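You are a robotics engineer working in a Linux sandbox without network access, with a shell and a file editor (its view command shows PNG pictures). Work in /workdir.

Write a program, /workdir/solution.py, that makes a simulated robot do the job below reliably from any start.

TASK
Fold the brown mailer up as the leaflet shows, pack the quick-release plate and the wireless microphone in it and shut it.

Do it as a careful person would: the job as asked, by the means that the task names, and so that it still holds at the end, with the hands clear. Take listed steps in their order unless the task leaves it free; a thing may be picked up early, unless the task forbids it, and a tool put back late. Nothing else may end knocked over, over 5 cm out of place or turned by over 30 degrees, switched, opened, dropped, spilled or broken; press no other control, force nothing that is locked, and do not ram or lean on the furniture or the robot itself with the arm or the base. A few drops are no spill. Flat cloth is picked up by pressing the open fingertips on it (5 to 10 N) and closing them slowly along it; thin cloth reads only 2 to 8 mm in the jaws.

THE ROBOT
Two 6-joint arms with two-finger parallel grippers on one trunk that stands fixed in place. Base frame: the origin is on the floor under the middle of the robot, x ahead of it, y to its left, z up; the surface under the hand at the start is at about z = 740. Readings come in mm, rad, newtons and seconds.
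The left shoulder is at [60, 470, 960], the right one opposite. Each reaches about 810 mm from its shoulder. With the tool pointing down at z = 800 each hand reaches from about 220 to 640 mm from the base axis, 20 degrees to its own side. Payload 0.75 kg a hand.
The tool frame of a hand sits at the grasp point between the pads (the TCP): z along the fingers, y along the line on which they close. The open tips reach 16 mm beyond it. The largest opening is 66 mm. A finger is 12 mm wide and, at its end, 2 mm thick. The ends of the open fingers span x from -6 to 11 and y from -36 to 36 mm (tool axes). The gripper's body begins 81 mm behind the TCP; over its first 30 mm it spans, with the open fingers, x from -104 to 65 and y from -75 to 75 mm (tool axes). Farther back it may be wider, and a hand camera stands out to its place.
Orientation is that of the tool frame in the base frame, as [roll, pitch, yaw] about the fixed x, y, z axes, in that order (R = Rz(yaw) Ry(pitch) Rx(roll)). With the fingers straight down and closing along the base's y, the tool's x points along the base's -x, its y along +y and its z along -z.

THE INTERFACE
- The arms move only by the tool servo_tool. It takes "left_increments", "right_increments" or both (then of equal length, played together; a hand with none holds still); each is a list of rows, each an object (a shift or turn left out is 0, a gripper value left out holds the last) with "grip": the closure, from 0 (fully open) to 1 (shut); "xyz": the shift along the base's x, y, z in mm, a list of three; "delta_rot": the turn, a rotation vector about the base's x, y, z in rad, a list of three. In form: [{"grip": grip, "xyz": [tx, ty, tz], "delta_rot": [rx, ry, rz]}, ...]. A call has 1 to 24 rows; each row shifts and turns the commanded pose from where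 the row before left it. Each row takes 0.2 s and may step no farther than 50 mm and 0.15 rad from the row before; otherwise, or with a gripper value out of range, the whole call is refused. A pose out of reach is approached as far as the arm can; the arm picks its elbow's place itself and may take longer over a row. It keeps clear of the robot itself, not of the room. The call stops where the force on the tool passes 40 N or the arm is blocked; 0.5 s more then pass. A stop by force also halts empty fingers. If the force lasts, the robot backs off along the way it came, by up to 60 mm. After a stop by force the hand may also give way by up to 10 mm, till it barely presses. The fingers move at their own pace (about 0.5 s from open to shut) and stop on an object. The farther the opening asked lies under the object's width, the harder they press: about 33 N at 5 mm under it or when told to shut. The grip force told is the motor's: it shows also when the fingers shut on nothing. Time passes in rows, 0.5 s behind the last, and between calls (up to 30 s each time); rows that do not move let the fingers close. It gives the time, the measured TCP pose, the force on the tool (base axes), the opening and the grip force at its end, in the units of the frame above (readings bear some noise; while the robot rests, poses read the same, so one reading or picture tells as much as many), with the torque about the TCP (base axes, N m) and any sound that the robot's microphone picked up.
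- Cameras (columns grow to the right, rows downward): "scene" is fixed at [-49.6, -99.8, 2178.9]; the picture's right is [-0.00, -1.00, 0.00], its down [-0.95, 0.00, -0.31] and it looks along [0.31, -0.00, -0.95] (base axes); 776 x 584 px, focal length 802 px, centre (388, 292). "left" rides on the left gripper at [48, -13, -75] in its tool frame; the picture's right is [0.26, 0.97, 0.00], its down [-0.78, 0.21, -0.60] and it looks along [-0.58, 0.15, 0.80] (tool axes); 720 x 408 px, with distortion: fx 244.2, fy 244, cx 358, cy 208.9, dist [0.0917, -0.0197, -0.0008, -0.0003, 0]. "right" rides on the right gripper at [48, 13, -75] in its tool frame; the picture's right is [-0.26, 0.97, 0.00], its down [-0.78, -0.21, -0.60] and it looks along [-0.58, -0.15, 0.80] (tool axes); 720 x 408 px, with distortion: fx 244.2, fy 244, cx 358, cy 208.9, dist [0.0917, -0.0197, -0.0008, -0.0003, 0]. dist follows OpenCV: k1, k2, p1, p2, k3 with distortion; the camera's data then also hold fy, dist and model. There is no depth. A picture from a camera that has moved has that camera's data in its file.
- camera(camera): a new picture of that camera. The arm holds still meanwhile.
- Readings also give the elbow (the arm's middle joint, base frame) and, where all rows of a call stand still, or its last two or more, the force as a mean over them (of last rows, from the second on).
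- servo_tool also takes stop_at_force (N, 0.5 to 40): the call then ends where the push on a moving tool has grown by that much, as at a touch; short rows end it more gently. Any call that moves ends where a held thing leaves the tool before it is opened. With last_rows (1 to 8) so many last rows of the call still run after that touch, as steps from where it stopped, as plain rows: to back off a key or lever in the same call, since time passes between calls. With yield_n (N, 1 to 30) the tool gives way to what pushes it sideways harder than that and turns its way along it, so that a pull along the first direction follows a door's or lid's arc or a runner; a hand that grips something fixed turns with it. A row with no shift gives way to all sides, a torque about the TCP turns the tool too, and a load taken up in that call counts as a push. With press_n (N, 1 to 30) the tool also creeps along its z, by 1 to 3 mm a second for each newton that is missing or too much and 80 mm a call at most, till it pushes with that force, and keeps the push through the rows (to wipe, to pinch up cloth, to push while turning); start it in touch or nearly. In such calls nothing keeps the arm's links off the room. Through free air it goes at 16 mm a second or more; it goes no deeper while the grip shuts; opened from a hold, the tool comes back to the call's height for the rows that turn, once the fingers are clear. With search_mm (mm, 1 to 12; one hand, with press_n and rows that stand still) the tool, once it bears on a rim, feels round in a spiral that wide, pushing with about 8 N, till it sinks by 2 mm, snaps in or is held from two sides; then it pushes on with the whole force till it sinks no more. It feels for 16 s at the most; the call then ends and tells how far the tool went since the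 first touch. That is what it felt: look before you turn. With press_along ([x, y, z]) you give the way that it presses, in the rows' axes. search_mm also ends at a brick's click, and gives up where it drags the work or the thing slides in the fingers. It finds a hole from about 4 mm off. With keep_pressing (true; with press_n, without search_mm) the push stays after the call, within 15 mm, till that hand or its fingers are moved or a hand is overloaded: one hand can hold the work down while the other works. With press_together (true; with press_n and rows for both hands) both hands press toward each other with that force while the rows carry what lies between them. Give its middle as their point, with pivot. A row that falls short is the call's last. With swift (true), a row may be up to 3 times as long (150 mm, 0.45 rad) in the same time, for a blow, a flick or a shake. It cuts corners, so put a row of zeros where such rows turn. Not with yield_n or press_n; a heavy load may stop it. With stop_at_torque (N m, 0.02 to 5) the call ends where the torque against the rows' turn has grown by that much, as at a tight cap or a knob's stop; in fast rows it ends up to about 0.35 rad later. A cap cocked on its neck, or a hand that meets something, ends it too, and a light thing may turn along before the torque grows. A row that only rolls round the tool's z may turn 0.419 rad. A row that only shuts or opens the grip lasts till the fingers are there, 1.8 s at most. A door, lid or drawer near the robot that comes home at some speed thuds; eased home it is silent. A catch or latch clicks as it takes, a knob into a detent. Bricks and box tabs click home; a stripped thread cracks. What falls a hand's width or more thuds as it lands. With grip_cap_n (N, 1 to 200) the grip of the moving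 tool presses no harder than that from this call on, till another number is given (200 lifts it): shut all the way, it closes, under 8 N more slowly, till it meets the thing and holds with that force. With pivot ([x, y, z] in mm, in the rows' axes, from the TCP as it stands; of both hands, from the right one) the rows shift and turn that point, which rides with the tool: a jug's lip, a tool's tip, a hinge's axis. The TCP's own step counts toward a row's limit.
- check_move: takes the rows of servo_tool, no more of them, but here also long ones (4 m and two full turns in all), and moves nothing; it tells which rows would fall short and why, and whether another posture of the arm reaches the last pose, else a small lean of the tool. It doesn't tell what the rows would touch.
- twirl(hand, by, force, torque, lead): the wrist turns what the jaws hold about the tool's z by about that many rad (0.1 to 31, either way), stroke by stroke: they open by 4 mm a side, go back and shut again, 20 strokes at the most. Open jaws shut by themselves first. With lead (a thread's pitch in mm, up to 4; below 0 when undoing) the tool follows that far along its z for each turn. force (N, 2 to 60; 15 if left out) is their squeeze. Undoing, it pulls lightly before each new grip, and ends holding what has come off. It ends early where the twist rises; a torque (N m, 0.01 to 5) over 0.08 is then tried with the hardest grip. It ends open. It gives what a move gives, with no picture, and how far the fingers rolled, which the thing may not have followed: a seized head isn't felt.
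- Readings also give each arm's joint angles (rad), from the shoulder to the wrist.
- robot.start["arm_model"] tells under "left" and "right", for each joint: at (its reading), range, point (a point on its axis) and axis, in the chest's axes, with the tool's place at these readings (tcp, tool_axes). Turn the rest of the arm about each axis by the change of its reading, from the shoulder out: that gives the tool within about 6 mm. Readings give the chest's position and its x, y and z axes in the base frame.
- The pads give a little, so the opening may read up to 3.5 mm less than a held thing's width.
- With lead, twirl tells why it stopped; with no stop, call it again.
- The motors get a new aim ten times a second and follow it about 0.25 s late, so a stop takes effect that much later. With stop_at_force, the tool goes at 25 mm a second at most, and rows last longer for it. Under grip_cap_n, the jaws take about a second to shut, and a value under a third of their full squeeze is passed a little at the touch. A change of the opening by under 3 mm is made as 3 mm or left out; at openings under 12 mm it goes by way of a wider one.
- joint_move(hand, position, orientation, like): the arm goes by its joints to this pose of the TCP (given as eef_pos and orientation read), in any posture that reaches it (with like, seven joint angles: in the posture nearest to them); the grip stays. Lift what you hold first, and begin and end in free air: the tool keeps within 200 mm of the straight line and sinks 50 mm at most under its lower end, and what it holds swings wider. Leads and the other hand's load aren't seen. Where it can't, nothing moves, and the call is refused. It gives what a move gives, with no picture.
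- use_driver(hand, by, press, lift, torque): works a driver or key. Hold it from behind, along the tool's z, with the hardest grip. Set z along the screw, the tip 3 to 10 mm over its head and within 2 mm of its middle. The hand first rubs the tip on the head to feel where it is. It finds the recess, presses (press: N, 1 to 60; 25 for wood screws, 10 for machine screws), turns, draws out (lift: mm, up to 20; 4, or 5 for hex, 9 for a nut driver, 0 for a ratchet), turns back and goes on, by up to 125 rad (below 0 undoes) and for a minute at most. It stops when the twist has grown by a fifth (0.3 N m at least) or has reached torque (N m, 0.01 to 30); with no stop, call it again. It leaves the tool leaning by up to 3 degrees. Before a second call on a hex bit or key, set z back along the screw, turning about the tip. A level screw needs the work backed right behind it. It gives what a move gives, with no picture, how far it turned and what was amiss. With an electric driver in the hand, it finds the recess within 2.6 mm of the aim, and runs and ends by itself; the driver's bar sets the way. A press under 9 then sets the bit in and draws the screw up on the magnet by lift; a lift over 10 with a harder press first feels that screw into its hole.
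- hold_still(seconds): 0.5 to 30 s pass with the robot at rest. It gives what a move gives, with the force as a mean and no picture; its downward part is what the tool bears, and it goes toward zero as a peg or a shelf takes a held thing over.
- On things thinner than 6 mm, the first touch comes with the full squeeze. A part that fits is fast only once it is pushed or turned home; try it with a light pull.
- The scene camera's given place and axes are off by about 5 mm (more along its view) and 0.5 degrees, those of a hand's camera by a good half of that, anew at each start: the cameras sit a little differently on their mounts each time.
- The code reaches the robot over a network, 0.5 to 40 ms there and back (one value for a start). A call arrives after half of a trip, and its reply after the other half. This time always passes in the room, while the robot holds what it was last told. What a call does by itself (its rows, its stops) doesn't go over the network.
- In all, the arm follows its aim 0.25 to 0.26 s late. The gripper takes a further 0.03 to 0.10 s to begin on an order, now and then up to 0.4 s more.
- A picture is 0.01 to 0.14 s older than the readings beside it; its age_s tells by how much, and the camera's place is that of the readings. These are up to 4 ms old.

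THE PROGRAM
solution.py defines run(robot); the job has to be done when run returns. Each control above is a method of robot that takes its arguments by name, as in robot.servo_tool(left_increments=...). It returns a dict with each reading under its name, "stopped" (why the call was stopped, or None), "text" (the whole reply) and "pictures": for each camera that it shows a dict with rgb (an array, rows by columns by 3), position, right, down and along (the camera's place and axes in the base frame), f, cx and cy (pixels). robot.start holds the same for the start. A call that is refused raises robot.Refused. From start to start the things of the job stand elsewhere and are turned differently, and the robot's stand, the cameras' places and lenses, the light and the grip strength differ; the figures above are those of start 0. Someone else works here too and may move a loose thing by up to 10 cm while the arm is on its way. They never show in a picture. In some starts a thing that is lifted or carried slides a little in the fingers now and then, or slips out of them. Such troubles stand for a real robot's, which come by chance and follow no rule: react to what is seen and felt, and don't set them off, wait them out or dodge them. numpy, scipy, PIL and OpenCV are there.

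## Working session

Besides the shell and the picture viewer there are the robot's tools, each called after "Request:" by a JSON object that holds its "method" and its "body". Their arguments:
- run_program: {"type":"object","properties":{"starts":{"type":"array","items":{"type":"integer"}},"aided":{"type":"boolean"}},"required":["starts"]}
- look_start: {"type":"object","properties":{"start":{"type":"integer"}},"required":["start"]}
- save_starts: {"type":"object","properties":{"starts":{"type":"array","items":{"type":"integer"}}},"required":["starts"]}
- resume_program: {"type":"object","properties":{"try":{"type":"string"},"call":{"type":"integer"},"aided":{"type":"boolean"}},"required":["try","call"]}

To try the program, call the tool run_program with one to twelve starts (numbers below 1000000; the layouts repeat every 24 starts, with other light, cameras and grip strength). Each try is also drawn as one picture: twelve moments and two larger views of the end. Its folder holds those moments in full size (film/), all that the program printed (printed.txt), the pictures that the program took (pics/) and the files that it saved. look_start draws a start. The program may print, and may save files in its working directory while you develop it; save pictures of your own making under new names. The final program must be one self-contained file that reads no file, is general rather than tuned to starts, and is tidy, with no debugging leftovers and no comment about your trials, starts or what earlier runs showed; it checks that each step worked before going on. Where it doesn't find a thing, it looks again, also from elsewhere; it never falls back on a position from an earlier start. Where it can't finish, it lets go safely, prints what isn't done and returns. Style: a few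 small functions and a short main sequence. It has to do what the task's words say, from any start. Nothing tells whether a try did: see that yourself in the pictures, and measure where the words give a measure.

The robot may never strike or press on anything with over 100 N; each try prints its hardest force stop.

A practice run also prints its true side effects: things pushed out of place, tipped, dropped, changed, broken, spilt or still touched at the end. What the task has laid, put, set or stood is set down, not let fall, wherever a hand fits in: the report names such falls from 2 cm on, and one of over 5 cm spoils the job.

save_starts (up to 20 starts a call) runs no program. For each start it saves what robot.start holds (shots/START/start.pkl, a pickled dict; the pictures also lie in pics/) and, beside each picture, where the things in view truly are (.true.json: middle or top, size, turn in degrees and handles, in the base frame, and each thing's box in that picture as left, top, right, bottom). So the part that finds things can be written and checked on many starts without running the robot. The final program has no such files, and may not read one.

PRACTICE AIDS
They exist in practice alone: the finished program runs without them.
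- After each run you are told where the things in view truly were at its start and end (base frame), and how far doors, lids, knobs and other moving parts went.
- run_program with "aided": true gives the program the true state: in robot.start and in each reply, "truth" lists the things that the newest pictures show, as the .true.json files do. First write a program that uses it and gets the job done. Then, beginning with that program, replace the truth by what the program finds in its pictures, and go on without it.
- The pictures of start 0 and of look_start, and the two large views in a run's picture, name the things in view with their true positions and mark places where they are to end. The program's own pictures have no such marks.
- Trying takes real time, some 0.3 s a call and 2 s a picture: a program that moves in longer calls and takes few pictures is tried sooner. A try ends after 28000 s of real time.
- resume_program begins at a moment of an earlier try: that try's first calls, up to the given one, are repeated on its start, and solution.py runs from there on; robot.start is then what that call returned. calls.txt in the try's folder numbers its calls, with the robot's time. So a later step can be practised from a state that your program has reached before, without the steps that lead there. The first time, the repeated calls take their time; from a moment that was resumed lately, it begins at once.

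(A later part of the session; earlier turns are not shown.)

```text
truly, parts that move: brown mailer front wall turns from 90 (shut) to 0 (open) degrees: 0 at the start, -0.2 to 139.7 on the way, 89.2 at the end; brown mailer lid turns from 90 (shut) to 0 (open) degrees: -0 at the start, -1.5 to 91.5 on the way, 91.5 at the end; brown mailer right lid wing turns from 90 (shut) to 0 (open) degrees: 0 at the start, 0 to 106.7 on the way, 89.1 at the end; brown mailer tuck flap turns from 90 (shut) to 0 (open) degrees: -0 at the start, -0 to 119.4 on the way, 88.1 at the end; brown mailer back wall turns from 90 (shut) to 0 (open) degrees: -0 at the start, -0.3 to 138.5 on the way, 90.7 at the end; brown mailer left front ear turns from 90 (shut) to 0 (open) degrees: -0 at the start, -16 to 172 on the way, 89.6 at the end; brown mailer right back ear turns from 90 (shut) to 0 (open) degrees: 0 at the start, -16.7 to 163.6 on the way, 89.6 at the end; brown mailer right front ear turns from 90 (shut) to 0 (open) degrees: -0 at the start, -17 to 171.2 on the way, 89.5 at the end
Backing off: the item is not in the fingers

start 167: the program ran to its end; ended at 917 s after 558 calls; force stops 0; side effects: none; picture: runs/079_start167/film.png
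truly, at the start (base frame, mm): brown mailer middle [345.0, -53.0, 741.0], turned -77.0 degrees; quick-release plate middle [568.0, 166.0, 748.0], turned 88.0 degrees; brown mailer inside top [349.0, -52.0, 743.0], turned -77.0 degrees; wireless microphone middle [495.0, -396.0, 749.0], turned 46.0 degrees; brown mailer left outer wall middle [315.0, 74.0, 741.0], turned to 0.0 degrees (shut 90.0, open 0.0); brown mailer left wall top middle [307.0, 107.0, 741.0], turned to 0.0 degrees (shut 90.0, open 0.0); brown mailer left inner wall middle [299.0, 141.0, 741.0], turned to 0.0 degrees (shut 90.0, open 0.0); brown mailer left back ear middle [406.0, 87.0, 741.0], turned to 0.0 degrees (shut 90.0, open 0.0); brown mailer right wall top middle [382.0, -213.0, 741.0], turned to 0.0 degrees (shut 90.0, open 0.0); brown mailer right inner wall middle [390.0, -247.0, 741.0], turned to 0.0 degrees (shut 90.0, open 0.0); brown mailer right outer wall middle [374.0, -180.0, 741.0], turned to 0.0 degrees (shut 90.0, open 0.0); brown mailer right front ear middle [283.0, -193.0, 741.0], turned to -0.0 degrees (shut 90.0, open 0.0); brown mailer left front ear middle [227.0, 45.0, 741.0], turned to -0.0 degrees (shut 90.0, open 0.0); brown mailer left lid wing middle [500.0, 97.0, 741.0], turned to 0.0 degrees (shut 90.0, open 0.0); brown mailer right back ear middle [462.0, -151.0, 741.0], turned to 0.0 degrees (shut 90.0, open 0.0); brown mailer back wall middle [435.0, -32.0, 741.0], turned to -0.0 degrees (shut 90.0, open 0.0)
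truly, at the end (base frame, mm): brown mailer right wall top middle [359.0, -98.0, 805.0], turned to 79.5 degrees (shut 90.0, open 0.0); brown mailer right outer wall middle [359.0, -101.0, 773.0], turned to 89.7 degrees (shut 90.0, open 0.0); brown mailer left wall top middle [363.0, 93.0, 805.0], turned to 80.7 degrees (shut 90.0, open 0.0); brown mailer right inner wall middle [360.0, -94.0, 775.0], turned to 99.8 degrees (shut 90.0, open 0.0); brown mailer right lid wing middle [360.0, -90.0, 779.0], turned to 89.1 degrees (shut 90.0, open 0.0); brown mailer left outer wall middle [363.0, 96.0, 773.0], turned to 89.6 degrees (shut 90.0, open 0.0); brown mailer left inner wall middle [362.0, 89.0, 775.0], turned to 98.6 degrees (shut 90.0, open 0.0); brown mailer left lid wing middle [363.0, 85.0, 779.0], turned to 89.1 degrees (shut 90.0, open 0.0); brown mailer lid middle [362.0, -3.0, 802.0], turned to 91.4 degrees (shut 90.0, open 0.0); brown mailer front wall middle [299.0, -2.0, 773.0], turned to 89.2 degrees (shut 90.0, open 0.0); brown mailer tuck flap middle [302.0, -2.0, 772.0], turned to 88.2 degrees (shut 90.0, open 0.0); brown mailer back wall middle [422.0, -4.0, 773.0], turned to 90.8 degrees (shut 90.0, open 0.0); leaflet middle [739.0, -340.0, 873.0], turned -81.0 degrees
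truly, parts that move: brown mailer left outer wall turns from 90 (shut) to 0 (open) degrees: 0 at the start, -0.1 to 90.4 on the way, 89.6 at the end; brown mailer left wall top turns from 90 (shut) to 0 (open) degrees: 0 at the start, -0.1 to 99.3 on the way, 80.7 at the end; brown mailer left inner wall turns from 90 (shut) to 0 (open) degrees: 0 at the start, 0 to 108.8 on the way, 98.6 at the end; brown mailer left back ear turns from 90 (shut) to 0 (open) degrees: 0 at the start, -17 to 164.8 on the way, 89.6 at the end; brown mailer right wall top turns from 90 (shut) to 0 (open) degrees: 0 at the start, 0 to 98.1 on the way, 79.5 at the end; brown mailer right inner wall turns from 90 (shut) to 0 (open) degrees: 0 at the start, 0 to 109.7 on the way, 99.8 at the end; brown mailer right outer wall turns from 90 (shut) to 0 (open) degrees: 0 at the start, -0.2 to 92.9 on the way, 89.7 at the end; brown mailer right front ear turns from 90 (shut) to 0 (open) degrees: -0 at the start, -16.1 to 172 on the way, 89.6 at the end

start 168: the program ran to its end; ended at 973 s after 578 calls; force stops 0; side effects: none; picture: runs/079_start168/film.png
truly, at the start (base frame, mm): brown mailer middle [332.0, -108.0, 741.0], turned -110.0 degrees; quick-release plate middle [480.0, 315.0, 748.0], turned 138.0 degrees; brown mailer inside top [336.0, -109.0, 743.0], turned -110.0 degrees; wireless microphone middle [400.0, -346.0, 749.0], turned 119.0 degrees; brown mailer left wall top middle [390.0, 47.0, 741.0], turned to 0.0 degrees (shut 90.0, open 0.0); brown mailer left inner wall middle [402.0, 79.0, 741.0], turned to 0.0 degrees (shut 90.0, open 0.0); brown mailer left outer wall middle [378.0, 14.0, 741.0], turned to 0.0 degrees (shut 90.0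, open 0.0); brown mailer left front ear middle [289.0, 39.0, 741.0], turned to -0.0 degrees (shut 90.0, open 0.0); brown mailer left back ear middle [461.0, -25.0, 741.0], turned to 0.0 degrees (shut 90.0, open 0.0); brown mailer right lid wing middle [468.0, -276.0, 741.0], turned to 0.0 degrees (shut 90.0, open 0.0); brown mailer right back ear middle [376.0, -254.0, 741.0], turned to 0.0 degrees (shut 90.0, open 0.0); brown mailer front wall middle [245.0, -75.0, 741.0], turned to 0.0 degrees (shut 90.0, open 0.0); brown mailer lid middle [505.0, -172.0, 741.0], turned to -0.0 degrees (shut 90.0, open 0.0); brown mailer back wall middle [420.0, -140.0, 741.0], turned to -0.0 degrees (shut 90.0, open 0.0); brown mailer right wall top middle [275.0, -262.0, 741.0], turned to 0.0 degrees (shut 90.0, open 0.0); brown mailer right outer wall middle [287.0, -230.0, 741.0], turned to 0.0 degrees (shut 90.0, open 0.0)
truly, at the end (base frame, mm): brown mailer middle [359.0, -7.0, 741.0], turned -86.0 degrees; brown mailer right wall top middle [366.0, -102.0, 805.0], turned to 80.0 degrees (shut 90.0, open 0.0); brown mailer right outer wall middle [366.0, -105.0, 773.0], turned to 89.6 degrees (shut 90.0, open 0.0); brown mailer left wall top middle [353.0, 88.0, 805.0], turned to 79.6 degrees (shut 90.0, open 0.0); brown mailer right inner wall middle [366.0, -98.0, 775.0], turned to 99.2 degrees (shut 90.0, open 0.0); brown mailer right lid wing middle [366.0, -94.0, 779.0], turned to 89.1 degrees (shut 90.0, open 0.0); brown mailer left outer wall middle [353.0, 92.0, 773.0], turned to 89.6 degrees (shut 90.0, open 0.0); brown mailer left inner wall middle [353.0, 84.0, 775.0], turned to 99.6 degrees (shut 90.0, open 0.0); brown mailer left lid wing middle [354.0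, 80.0, 779.0], turned to 89.1 degrees (shut 90.0, open 0.0); brown mailer lid middle [360.0, -7.0, 802.0], turned to 91.3 degrees (shut 90.0, open 0.0); brown mailer front wall middle [298.0, -11.0, 773.0], turned to 89.2 degrees (shut 90.0, open 0.0); brown mailer tuck flap middle [301.0, -11.0, 772.0], turned to 88.3 degrees (shut 90.0, open 0.0); brown mailer back wall middle [420.0, -3.0, 773.0], turned to 90.9 degrees (shut 90.0, open 0.0); leaflet middle [729.0, -424.0, 873.0], turned -100.0 degrees
truly, parts that move: brown mailer left wall top turns from 90 (shut) to 0 (open) degrees: 0 at the start, -0.1 to 98.2 on the way, 79.6 at the end; brown mailer left inner wall turns from 90 (shut) to 0 (open) degrees: 0 at the start, 0 to 108.7 on the way, 99.6 at the end; brown mailer left outer wall turns from 90 (shut) to 0 (open) degrees: 0 at the start, -0.1 to 90.4 on the way, 89.6 at the end; brown mailer left front ear turns from 90 (shut) to 0 (open) degrees: -0 at the start, -16.4 to 172 on the way, 89.6 at the end; brown mailer left back ear turns from 90 (shut) to 0 (open) degrees: 0 at the start, -17.3 to 165.6 on the way, 89.6 at the end; brown mailer right lid wing turns from 90 (shut) to 0 (open) degrees: 0 at the start, 0 to 102.6 on the way, 89.1 at the end; brown mailer right back ear turns from 90 (shut) to 0 (open) degrees: 0 at the start, -16.3 to 164.7 on the way, 89.6 at the end; brown mailer front wall turns from 90 (shut) to 0 (open) degrees: 0 at the start, 0 to 139.2 on the way, 89.2 at the end

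start 169: the program ran to its end; ended at 920 s after 559 calls; force stops 0; side effects: none; picture: runs/079_start169/film.png
truly, at the start (base frame, mm): brown mailer middle [294.0, -19.0, 741.0], turned -104.0 degrees; quick-release plate middle [388.0, 267.0, 748.0], turned -168.0 degrees; brown mailer inside top [298.0, -20.0, 743.0], turned -104.0 degrees; wireless microphone middle [448.0, -438.0, 749.0], turned 165.0 degrees; brown mailer left outer wall middle [325.0, 107.0, 741.0], turned to 0.0 degrees (shut 90.0, open 0.0); brown mailer left wall top middle [333.0, 141.0, 741.0], turned to 0.0 degrees (shut 90.0, open 0.0); brown mailer left inner wall middle [341.0, 174.0, 741.0], turned to 0.0 degrees (shut 90.0, open 0.0); brown mailer left back ear middle [412.0, 78.0, 741.0], turned to 0.0 degrees (shut 90.0, open 0.0); brown mailer left front ear middle [234.0, 121.0, 741.0], turned to -0.0 degrees (shut 90.0, open 0.0); brown mailer back wall middle [385.0, -41.0, 741.0], turned to -0.0 degrees (shut 90.0, open 0.0); brown mailer front wall middle [204.0, 2.0, 741.0], turned to 0.0 degrees (shut 90.0, open 0.0); brown mailer left lid wing middle [500.0, 44.0, 741.0], turned to 0.0 degrees (shut 90.0, open 0.0); brown mailer right lid wing middle [448.0, -171.0, 741.0], turned to 0.0 degrees (shut 90.0, open 0.0); brown mailer right back ear middle [354.0, -160.0, 741.0], turned to 0.0 degrees (shut 90.0, open 0.0); brown mailer lid middle [473.0, -63.0, 741.0], turned to -0.0 degrees (shut 90.0, open 0.0); brown mailer right inner wall middle [247.0, -213.0, 741.0], turned to 0.0 degrees (shut 90.0, open 0.0)
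truly, at the end (base frame, mm): brown mailer left wall top middle [353.0, 97.0, 805.0], turned to 80.6 degrees (shut 90.0, open 0.0); brown mailer right wall top middle [361.0, -93.0, 805.0], turned to 80.9 degrees (shut 90.0, open 0.0); brown mailer left outer wall middle [353.0, 101.0, 773.0], turned to 89.6 degrees (shut 90.0, open 0.0); brown mailer right outer wall middle [361.0, -96.0, 773.0], turned to 89.6 degrees (shut 90.0, open 0.0); brown mailer left inner wall middle [353.0, 94.0, 775.0], turned to 98.7 degrees (shut 90.0, open 0.0); brown mailer left lid wing middle [354.0, 90.0, 779.0], turned to 89.1 degrees (shut 90.0, open 0.0); brown mailer right inner wall middle [361.0, -89.0, 775.0], turned to 98.3 degrees (shut 90.0, open 0.0); brown mailer right lid wing middle [361.0, -85.0, 779.0], turned to 89.1 degrees (shut 90.0, open 0.0); leaflet middle [635.0, -442.0, 873.0], turned -87.0 degrees; brown mailer lid middle [358.0, 2.0, 802.0], turned to 91.5 degrees (shut 90.0, open 0.0); brown mailer front wall middle [295.0, 0.0, 773.0], turned to 89.3 degrees (shut 90.0, open 0.0); brown mailer tuck flap middle [298.0, 0.0, 772.0], turned to 88.1 degrees (shut 90.0, open 0.0); brown mailer back wall middle [418.0, 5.0, 773.0], turned to 90.7 degrees (shut 90.0, open 0.0)
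truly, parts that move: brown mailer left outer wall turns from 90 (shut) to 0 (open) degrees: 0 at the start, -0.1 to 90.4 on the way, 89.6 at the end; brown mailer left wall top turns from 90 (shut) to 0 (open) degrees: 0 at the start, 0 to 98.6 on the way, 80.6 at the end; brown mailer left inner wall turns from 90 (shut) to 0 (open) degrees: 0 at the start, 0 to 107.6 on the way, 98.7 at the end; brown mailer left back ear turns from 90 (shut) to 0 (open) degrees: 0 at the start, -17.3 to 165.7 on the way, 89.6 at the end; brown mailer left front ear turns from 90 (shut) to 0 (open) degrees: -0 at the start, -16.7 to 170.7 on the way, 89.5 at the end; brown mailer back wall turns from 90 (shut) to 0 (open) degrees: -0 at the start, -0.3 to 139.2 on the way, 90.7 at the end; brown mailer front wall turns from 90 (shut) to 0 (open) degrees: 0 at the start, -2 to 139.1 on the way, 89.3 at the end; brown mailer left lid wing turns from 90 (shut) to 0 (open) degrees: 0 at the start, -0.1 to 102.7 on the way, 89.1 at the end
```

```bash
cd /workdir; ls; wc -l src/*.py dev/*.py
```

```text
L.pkl
S.pkl
crop.py
design.py
design2.py
design3.py
dev
ed.py
geo.py
log.txt
maps.py
mk.sh
mkpar.py
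mkvar.py
mock.py
mock2.py
mock3.py
mock4.py
pics
pt.py
rolls.py
runs
shots
smoke.py
solution.py
src
start0
t1.py
t10.py
t11.py
t12.py
t13.py
t14.py
t15.py
t16.py
t17.py
t18.py
t19.py
t2.py
t20.py
t21.py
t22.py
t23.py
t24.py
t25.py
t26.py
t27.py
t28.py
t29.py
t3.py
t30.py
t31.py
t32.py
t4.py
t5.py
t6.py
t7.py
t8.py
t9.py
tr.py
v
    66 src/a_base.py
   273 src/b_arm.py
   133 src/c_things.py
   314 src/d_see.py
   668 src/e_steps.py
    34 src/f_main.py
    16 src/x_survey.py
    35 dev/base.py
    34 dev/cal.py
    16 dev/cam.py
   103 dev/ctl.py
    73 dev/dbg.py
     5 dev/e.py
    38 dev/e_back.py
    14 dev/e_front.py
    49 dev/fit.py
    23 dev/flat.py
   115 dev/hook.py
    21 dev/kin.py
    42 dev/lib.py
    26 dev/model.py
    51 dev/old_walls.py
     4 dev/par13.py
    20 dev/shape.py
   229 dev/steps.py
   229 dev/steps_v1.py
    21 dev/tru.py
    21 dev/var.py
  2673 total
```

```bash
cd /workdir; cat src/a_*.py src/b_*.py
```

```text
"""Folds a one-piece card mailer, packs a quick-release plate and a microphone in it and shuts it.

The flat blank serves as the target on which arms and cameras are calibrated. After that a jointed
model of the mailer is fitted to the edges in the pictures, to aim each fold and to check it.
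Lengths are in mm and forces in N; folds and tool leans are in degrees, joints and yaws in rad.
"""
from collections import namedtuple
from contextlib import suppress
from functools import partial
from itertools import accumulate, product, starmap

import cv2
import numpy as np
from scipy.linalg import block_diag
from scipy.ndimage import gaussian_filter1d
from scipy.optimize import least_squares
from scipy.spatial.transform import Rotation

HANDS = ("left", "right")
SIDE = {"left": 1, "right": -1}
TABLE = 740.0
JAWS = 66.0
X, Y, Z = np.eye(3)
NONE = np.zeros(3)


class Snag(Exception):
    """Something did not go as it should."""


def unit(v):
    return np.asarray(v, float) / np.linalg.norm(v, axis=-1, keepdims=True)


def cos(degrees):
    return np.cos(np.radians(degrees))


def sin(degrees):
    return np.sin(np.radians(degrees))


def blend(a, b, t):
    return a + (b - a) * t


def wrap(angle, period=2 * np.pi):
    return (angle + period / 2) % period - period / 2


def rotation(vector):
    return cv2.Rodrigues(np.asarray(vector, float))[0]


def turn(axis, degrees):
    return rotation(axis * np.radians(degrees))


def turn_between(a, b):
    return Rotation.from_matrix(b @ a.T).as_rotvec()


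def tool_axes(pointing, closing):
    z = unit(pointing)
    y = unit(closing - z * (closing @ z))
    return np.c_[np.cross(y, z), y, z]


# ---------------------------------------------------------------- arms

Pose = namedtuple("Pose", "place axes gap push", defaults=(JAWS, NONE))

JOINTS = [0, 1, 3, 4, 5, 6]
WRIST = 200.0
COMPLIANCE = np.array([7, 2.8, 3.3, 10, 11, 10]) * 1e-6
SAG = np.array([0, 2.8, 1.4, 0, 0, 0]) * 1e-3
FRICTION = np.array([3.7, 2.6, 3.2, 3.5, 5, 3.5]) * 1e-3
MASSES = np.array([0, 0.8, 0.35, 0.4, 0.1, 0.85])
ZEROS, FLEX, SHIFT, LEAN, LENS_SHIFT, LENS_TURN = (slice(*s) for s in ((0, 6), (6, 10), (10, 13), (13, 15), (15, 18), (18, 21)))


def read_pose(reply, hand):
    return np.array(reply[hand + "_eef_pos"]), Rotation.from_euler("xyz", reply[hand + "_orientation"]).as_matrix()


def camera_axes(picture):
    return np.c_[picture["right"], picture["down"], picture["along"]]


def between(a, b, t):
    axes = rotation(t * turn_between(a.axes, b.axes)) @ a.axes
    return Pose(blend(a.place, b.place, t), axes, blend(a.gap, b.gap, t), blend(a.push, b.push, t))


def gravity_torques(points, axes, tool):
    centres = np.r_[(points[:5] + points[1:]) / 2, [points[4] + tool @ [-15, 0, 110]]]
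    moments = np.cumsum((MASSES[:, None] * centres)[::-1], axis=0)[::-1]
    levers = moments - np.cumsum(MASSES[::-1])[::-1, None] * points
    return 9.81e-3 * (axes[:, 1] * levers[:, 0] - axes[:, 0] * levers[:, 1])


class Arm:
    """One arm: its kinematics as read, its calibrated errors and what it was last told."""

    sizes = np.repeat([0.04, 0.004, 0.015, 6, 0.01, 3, 0.005], [6, 2, 2, 3, 2, 3, 3])

    def __init__(self, hand, start):
        model, chest = start["arm_model"][hand], np.array(start["chest position"])
        self.zero, axes, points, self.limits = (np.array(model[key])[JOINTS] for key in ("at", "axis", "point", "range"))
        self.axes, self.points = unit(axes), points + chest
        self.tool = np.array(model["tcp"]) + chest, Rotation.from_matrix(np.array(model["tool_axes"]).T).as_matrix()
        self.twists = np.zeros((6, 4, 4))
        self.twists[:, :3, :3] = np.cross(np.eye(3), self.axes[:, None])
        self.twists[:, :3, 3] = np.cross(self.points, self.axes)
        self.told = place, tool = read_pose(start, hand)
        picture = start["pictures"][hand]
        self.lens = (picture["position"] - place) @ tool, tool.T @ camera_axes(picture)
        self.errors = np.zeros(len(self.sizes))
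        self.rise = 0.0
        self.rest_at(np.array(start[hand + "_joint angles"])[JOINTS], JAWS)

    def rest_at(self, q, gap, way=0):
        self.q = self.bent = q
        self.way = np.zeros(6) + way
        self.goal = Pose(*self.tool_pose(q), gap)

    def forward(self, q):
        """The tool's place and axes and the joints' points and axes, as the motors tell them."""
        a = (q - self.zero)[:, None, None]
        steps = np.eye(4) + np.sin(a) * self.twists + (1 - np.cos(a)) * (self.twists @ self.twists)
        links = np.array(list(accumulate(steps, np.matmul)))
        turns, shifts = links[:, :3, :3], links[:, :3, 3]
        points = np.einsum("nij,nj->ni", turns, self.points) + shifts
        return turns[5] @ self.tool[0] + shifts[5], turns[5] @ self.tool[1], points, np.einsum("nij,nj->ni", turns, self.axes)

    def inverse(self, place, tool, q):
        """The readings nearest to q for a pose as read, and by how much they miss it."""
        for _ in range(60):
            p, r, points, axes = self.forward(q)
            miss = np.r_[place - p, WRIST * turn_between(r, tool)]
            if np.abs(miss).max() < 0.02:
                break
            jacobian = np.c_[np.cross(axes, p - points), WRIST * axes]
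            step = np.linalg.solve(jacobian @ jacobian.T + 25 * np.eye(6), jacobian @ miss)
            q = np.clip(q + step * min(1, 0.4 / np.abs(step).max()), *self.limits.T)
        return q, np.abs(miss).max()

    def corrected(self, q, errors):
        _, tool, points, axes = self.forward(q)
        flex = errors[FLEX] * gravity_torques(points, axes, tool)[1:5]
        place, tool, points, _ = self.forward(q + errors[ZEROS] + np.r_[0, flex, 0])
        lean = rotation(np.r_[errors[LEAN], 0])
        return lean @ (place - points[1]) + points[1] + errors[SHIFT], lean @ tool

    def tool_pose(self, q):
        place, tool = self.corrected(q, self.errors)
        return place - self.rise * Z, tool

    def camera_pose(self, q, errors):
        place, tool = self.corrected(q, errors)
        return place + tool @ (self.lens[0] + errors[LENS_SHIFT]), tool @ rotation(errors[LENS_TURN]) @ self.lens[1]

    def solve(self, pose, q):
        """The readings nearest to q at which the tool truly has this pose, and by how much they miss it."""
        for _ in range(3):
            (place, tool), (p, r, _, _) = self.tool_pose(q), self.forward(q)
            q, miss = self.inverse(p + pose.place - place, pose.axes @ tool.T @ r, q)
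        return q, miss

    def loads(self, q):
        _, tool, points, axes = self.forward(q)
        return np.r_[1, gravity_torques(points, axes, tool)[1:3], 1, 1, 1]

    def command(self, pose):
        """The joint command that reaches the pose and pushes as asked, in spite of sag and friction."""
        self.goal, self.q = pose, self.solve(pose, self.q)[0]
        place, tool, points, axes = self.forward(self.q)
        bent = self.q + COMPLIANCE * (np.cross(axes, place + 12 * tool[:, 2] - points) @ pose.push)
        self.way, self.bent = np.clip(self.way + (bent - self.bent) / 0.002, -1, 1), bent
        return bent + (self.way * FRICTION - SAG) * self.loads(self.q)

    def row(self, command, gap):
        place, tool = self.forward(command)[:2]
        shift, spin = place - self.told[0], turn_between(self.told[1], tool)
        shift, spin = shift / max(1, np.linalg.norm(shift) / 49), spin / max(1, np.linalg.norm(spin) / 0.149)
        self.told = self.told[0] + shift, rotation(spin) @ self.told[1]
        return {"xyz": shift.tolist(), "delta_rot": spin.tolist(), "grip": float(np.clip(1 - gap / JAWS, 0, 1))}

    def rows_to(self, pose, step, squeeze):
        goal, norm = self.goal, np.linalg.norm
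        return int(np.ceil(max(1, norm(pose.place - goal.place) / step, norm(turn_between(goal.axes, pose.axes)) / 0.1,
                               abs(pose.gap - goal.gap) / squeeze, norm(pose.push - goal.push) / 8)))

    def room(self, path, q):
        """How far the joints stay from their limits and from the stretched wrist along a path."""
        least = 0.5
        for (a, b), t in product(zip(path, path[1:]), (1 / 3, 2 / 3, 1)):
            q, miss = self.inverse(*between(a, b, t)[:2], q)
            least = min(least, abs(q[4]) - 0.1, (q - self.limits[:, 0]).min(), (self.limits[:, 1] - q).min())
            if miss > 1:
                return least - 1
        return least

    def posture(self, path):
        """The readings at the first pose of a path that leave most room for the rest of it."""
        seeds = (np.r_[self.q[:3], wrist] for wrist in product((-1.5, 1.5), (1, -1), (-2, 0, 2)))
        found = {tuple(q.round(1)): q for q, miss in (self.solve(path[0], seed) for seed in seeds) if miss < 1}
        if not found:
            raise Snag("a pose is out of reach")
        return max(found.values(), key=lambda q: self.room(path, q) - 0.02 * np.abs(q - self.q).sum())


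def standby(hand, pose):
    """The pose with the wrist drawn back to where the tool may swing freely."""
    return Pose(np.array([340, 340 * SIDE[hand], 1090]) + WRIST * pose.axes[:, 2], pose.axes, pose.gap)


class Rig:
    """Moves both arms. Paths are given as {hand: [Pose, ...]}."""

    def __init__(self, robot):
        self.robot, self.reply = robot, robot.start
        self.arms = {hand: Arm(hand, robot.start) for hand in HANDS}
        self.post = Post(robot.start["pictures"]["scene"])
        self.working, self.heard, self.certainty = set(), "", None

    def reading(self, hand):
        return self.arms[hand].inverse(*read_pose(self.reply, hand), np.array(self.reply[hand + "_joint angles"])[JOINTS])[0]

    def offset(self, hand):
        """How far the tool stands from where it should be."""
        arm = self.arms[hand]
        return arm.tool_pose(self.reading(hand))[0] - arm.goal.place

    def width(self, hand):
        return self.reply[hand + "_width"]

    def take_in(self, reply):
        """Keeps the readings of a move and returns why it ended early, if it did."""
        self.reply = reply
        self.heard += reply.get("heard") or ""
        return reply.get("stopped") or next((key for key in reply if "reach" in key), None)

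    def halt(self, reason):
        for hand, arm in self.arms.items():
            arm.told = read_pose(self.reply, hand)
            arm.rest_at(self.reading(hand), arm.goal.gap)
        raise Snag(reason)

    def order(self, hand, command):
        arm = self.arms[hand]
        place, tool = arm.forward(command)[:2]
        stop = self.take_in(self.robot.joint_move(hand=hand, position=place.tolist(), like=np.insert(command, 2, 0).tolist(),
                                                  orientation=Rotation.from_matrix(tool).as_euler("xyz").tolist()))
        arm.told = place, tool
        if stop:
            self.halt(stop)

    def swing(self, hand, q, halvings=2):
        """Goes by the joints, in halves if the whole way is refused."""
        arm = self.arms[hand]
        try:
            self.order(hand, q)
        except self.robot.Refused as refusal:
            if not halvings:
                raise Snag(f"the {hand} arm finds no way") from refusal
            self.swing(hand, (arm.q + q) / 2, halvings - 1)
            self.swing(hand, q, halvings - 1)
        else:
            arm.rest_at(q, arm.goal.gap, np.sign(q - arm.q))

    def move(self, paths, step=12, squeeze=JAWS, cap=None):
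        """Leads the hands along their paths together, by at most `step` and `squeeze` mm a row."""
        rows = {hand: [] for hand in paths}
        for poses in zip(*paths.values()):
            count = max(self.arms[hand].rows_to(pose, step, squeeze) for hand, pose in zip(paths, poses))
            for hand, pose in zip(paths, poses):
                arm = self.arms[hand]
                steps = [between(arm.goal, pose, (k + 1) / count) for k in range(count)]
                rows[hand] += [(arm.command(p), p.gap) for p in steps]
        while any(rows.values()):
            done = self.play({hand: part[:24] for hand, part in rows.items()}, {"grip_cap_n": cap} if cap else {})
            rows = {hand: part[done:] for hand, part in rows.items()}

    def play(self, rows, options):
        """Sends one call and returns how many of its rows were run."""
        increments = {hand + "_increments": [self.arms[hand].row(*row) for row in part] for hand, part in rows.items()}
        stop = self.take_in(self.robot.servo_tool(**increments, **options))
        if not stop:
            return 24
        if "left the tool" not in stop:
            self.halt(stop)
        done = int(stop.split("row ")[1].split()[0].strip(":"))
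        with suppress(self.robot.Refused):
            for hand, part in rows.items():
                self.order(hand, part[done - 1][0])
            return done
        self.halt(stop)

    def enter(self, paths):
        """Brings hands from standby to the first poses of their paths."""
        for hand, path in paths.items():
            self.swing(hand, self.arms[hand].posture([standby(hand, path[0])] + path))
        self.working.update(paths)
        self.move({hand: path[:1] for hand, path in paths.items()}, step=40)

    def rest(self, hands=HANDS):
        ends = {hand: standby(hand, self.arms[hand].goal) for hand in HANDS if hand in hands}
        self.move({hand: [end, end._replace(gap=JAWS)] for hand, end in ends.items()}, step=40)
        self.working -= set(ends)

    def withdraw(self):
        """Lets go and draws the working hands back to standby, in several goes if they are caught."""
        for _, hand in product(range(3), HANDS):
            if hand in self.working:
                place, axes = self.arms[hand].goal[:2]
                loose = Pose(place, axes, min(JAWS, self.width(hand) + 20))
                with suppress(Snag):
                    self.move({hand: [loose, loose, loose._replace(place=place - 60 * axes[:, 2] + 40 * Z)]}, step=16, cap=200)
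                    self.rest(hand)

    def pinch(self, paths):
        """Shuts the jaws at the given poses and makes sure that card is between them."""
        self.move({hand: 3 * path for hand, path in paths.items()}, squeeze=10)
        if min(map(self.width, paths)) < 0.8:
            raise Snag("the jaws have missed the card")

    def touch(self, paths):
        """Feels for what lies at the ends of the paths, and corrects the arms' heights by it."""
        self.move({hand: path[:-1] for hand, path in paths.items()})
        for _ in range(3):
            self.move({hand: [path[-1]._replace(place=path[-1].place - 3 * Z)] for hand, path in paths.items()}, step=8)
            heights = {hand: np.clip(self.offset(hand)[2] - 3, -4, 4) for hand in paths}
            for hand, height in heights.items():
                arm = self.arms[hand]
                arm.rise += height
                arm.goal = arm.goal._replace(place=arm.goal.place - height * Z)
            if min(heights.values()) > -2:
                return
```

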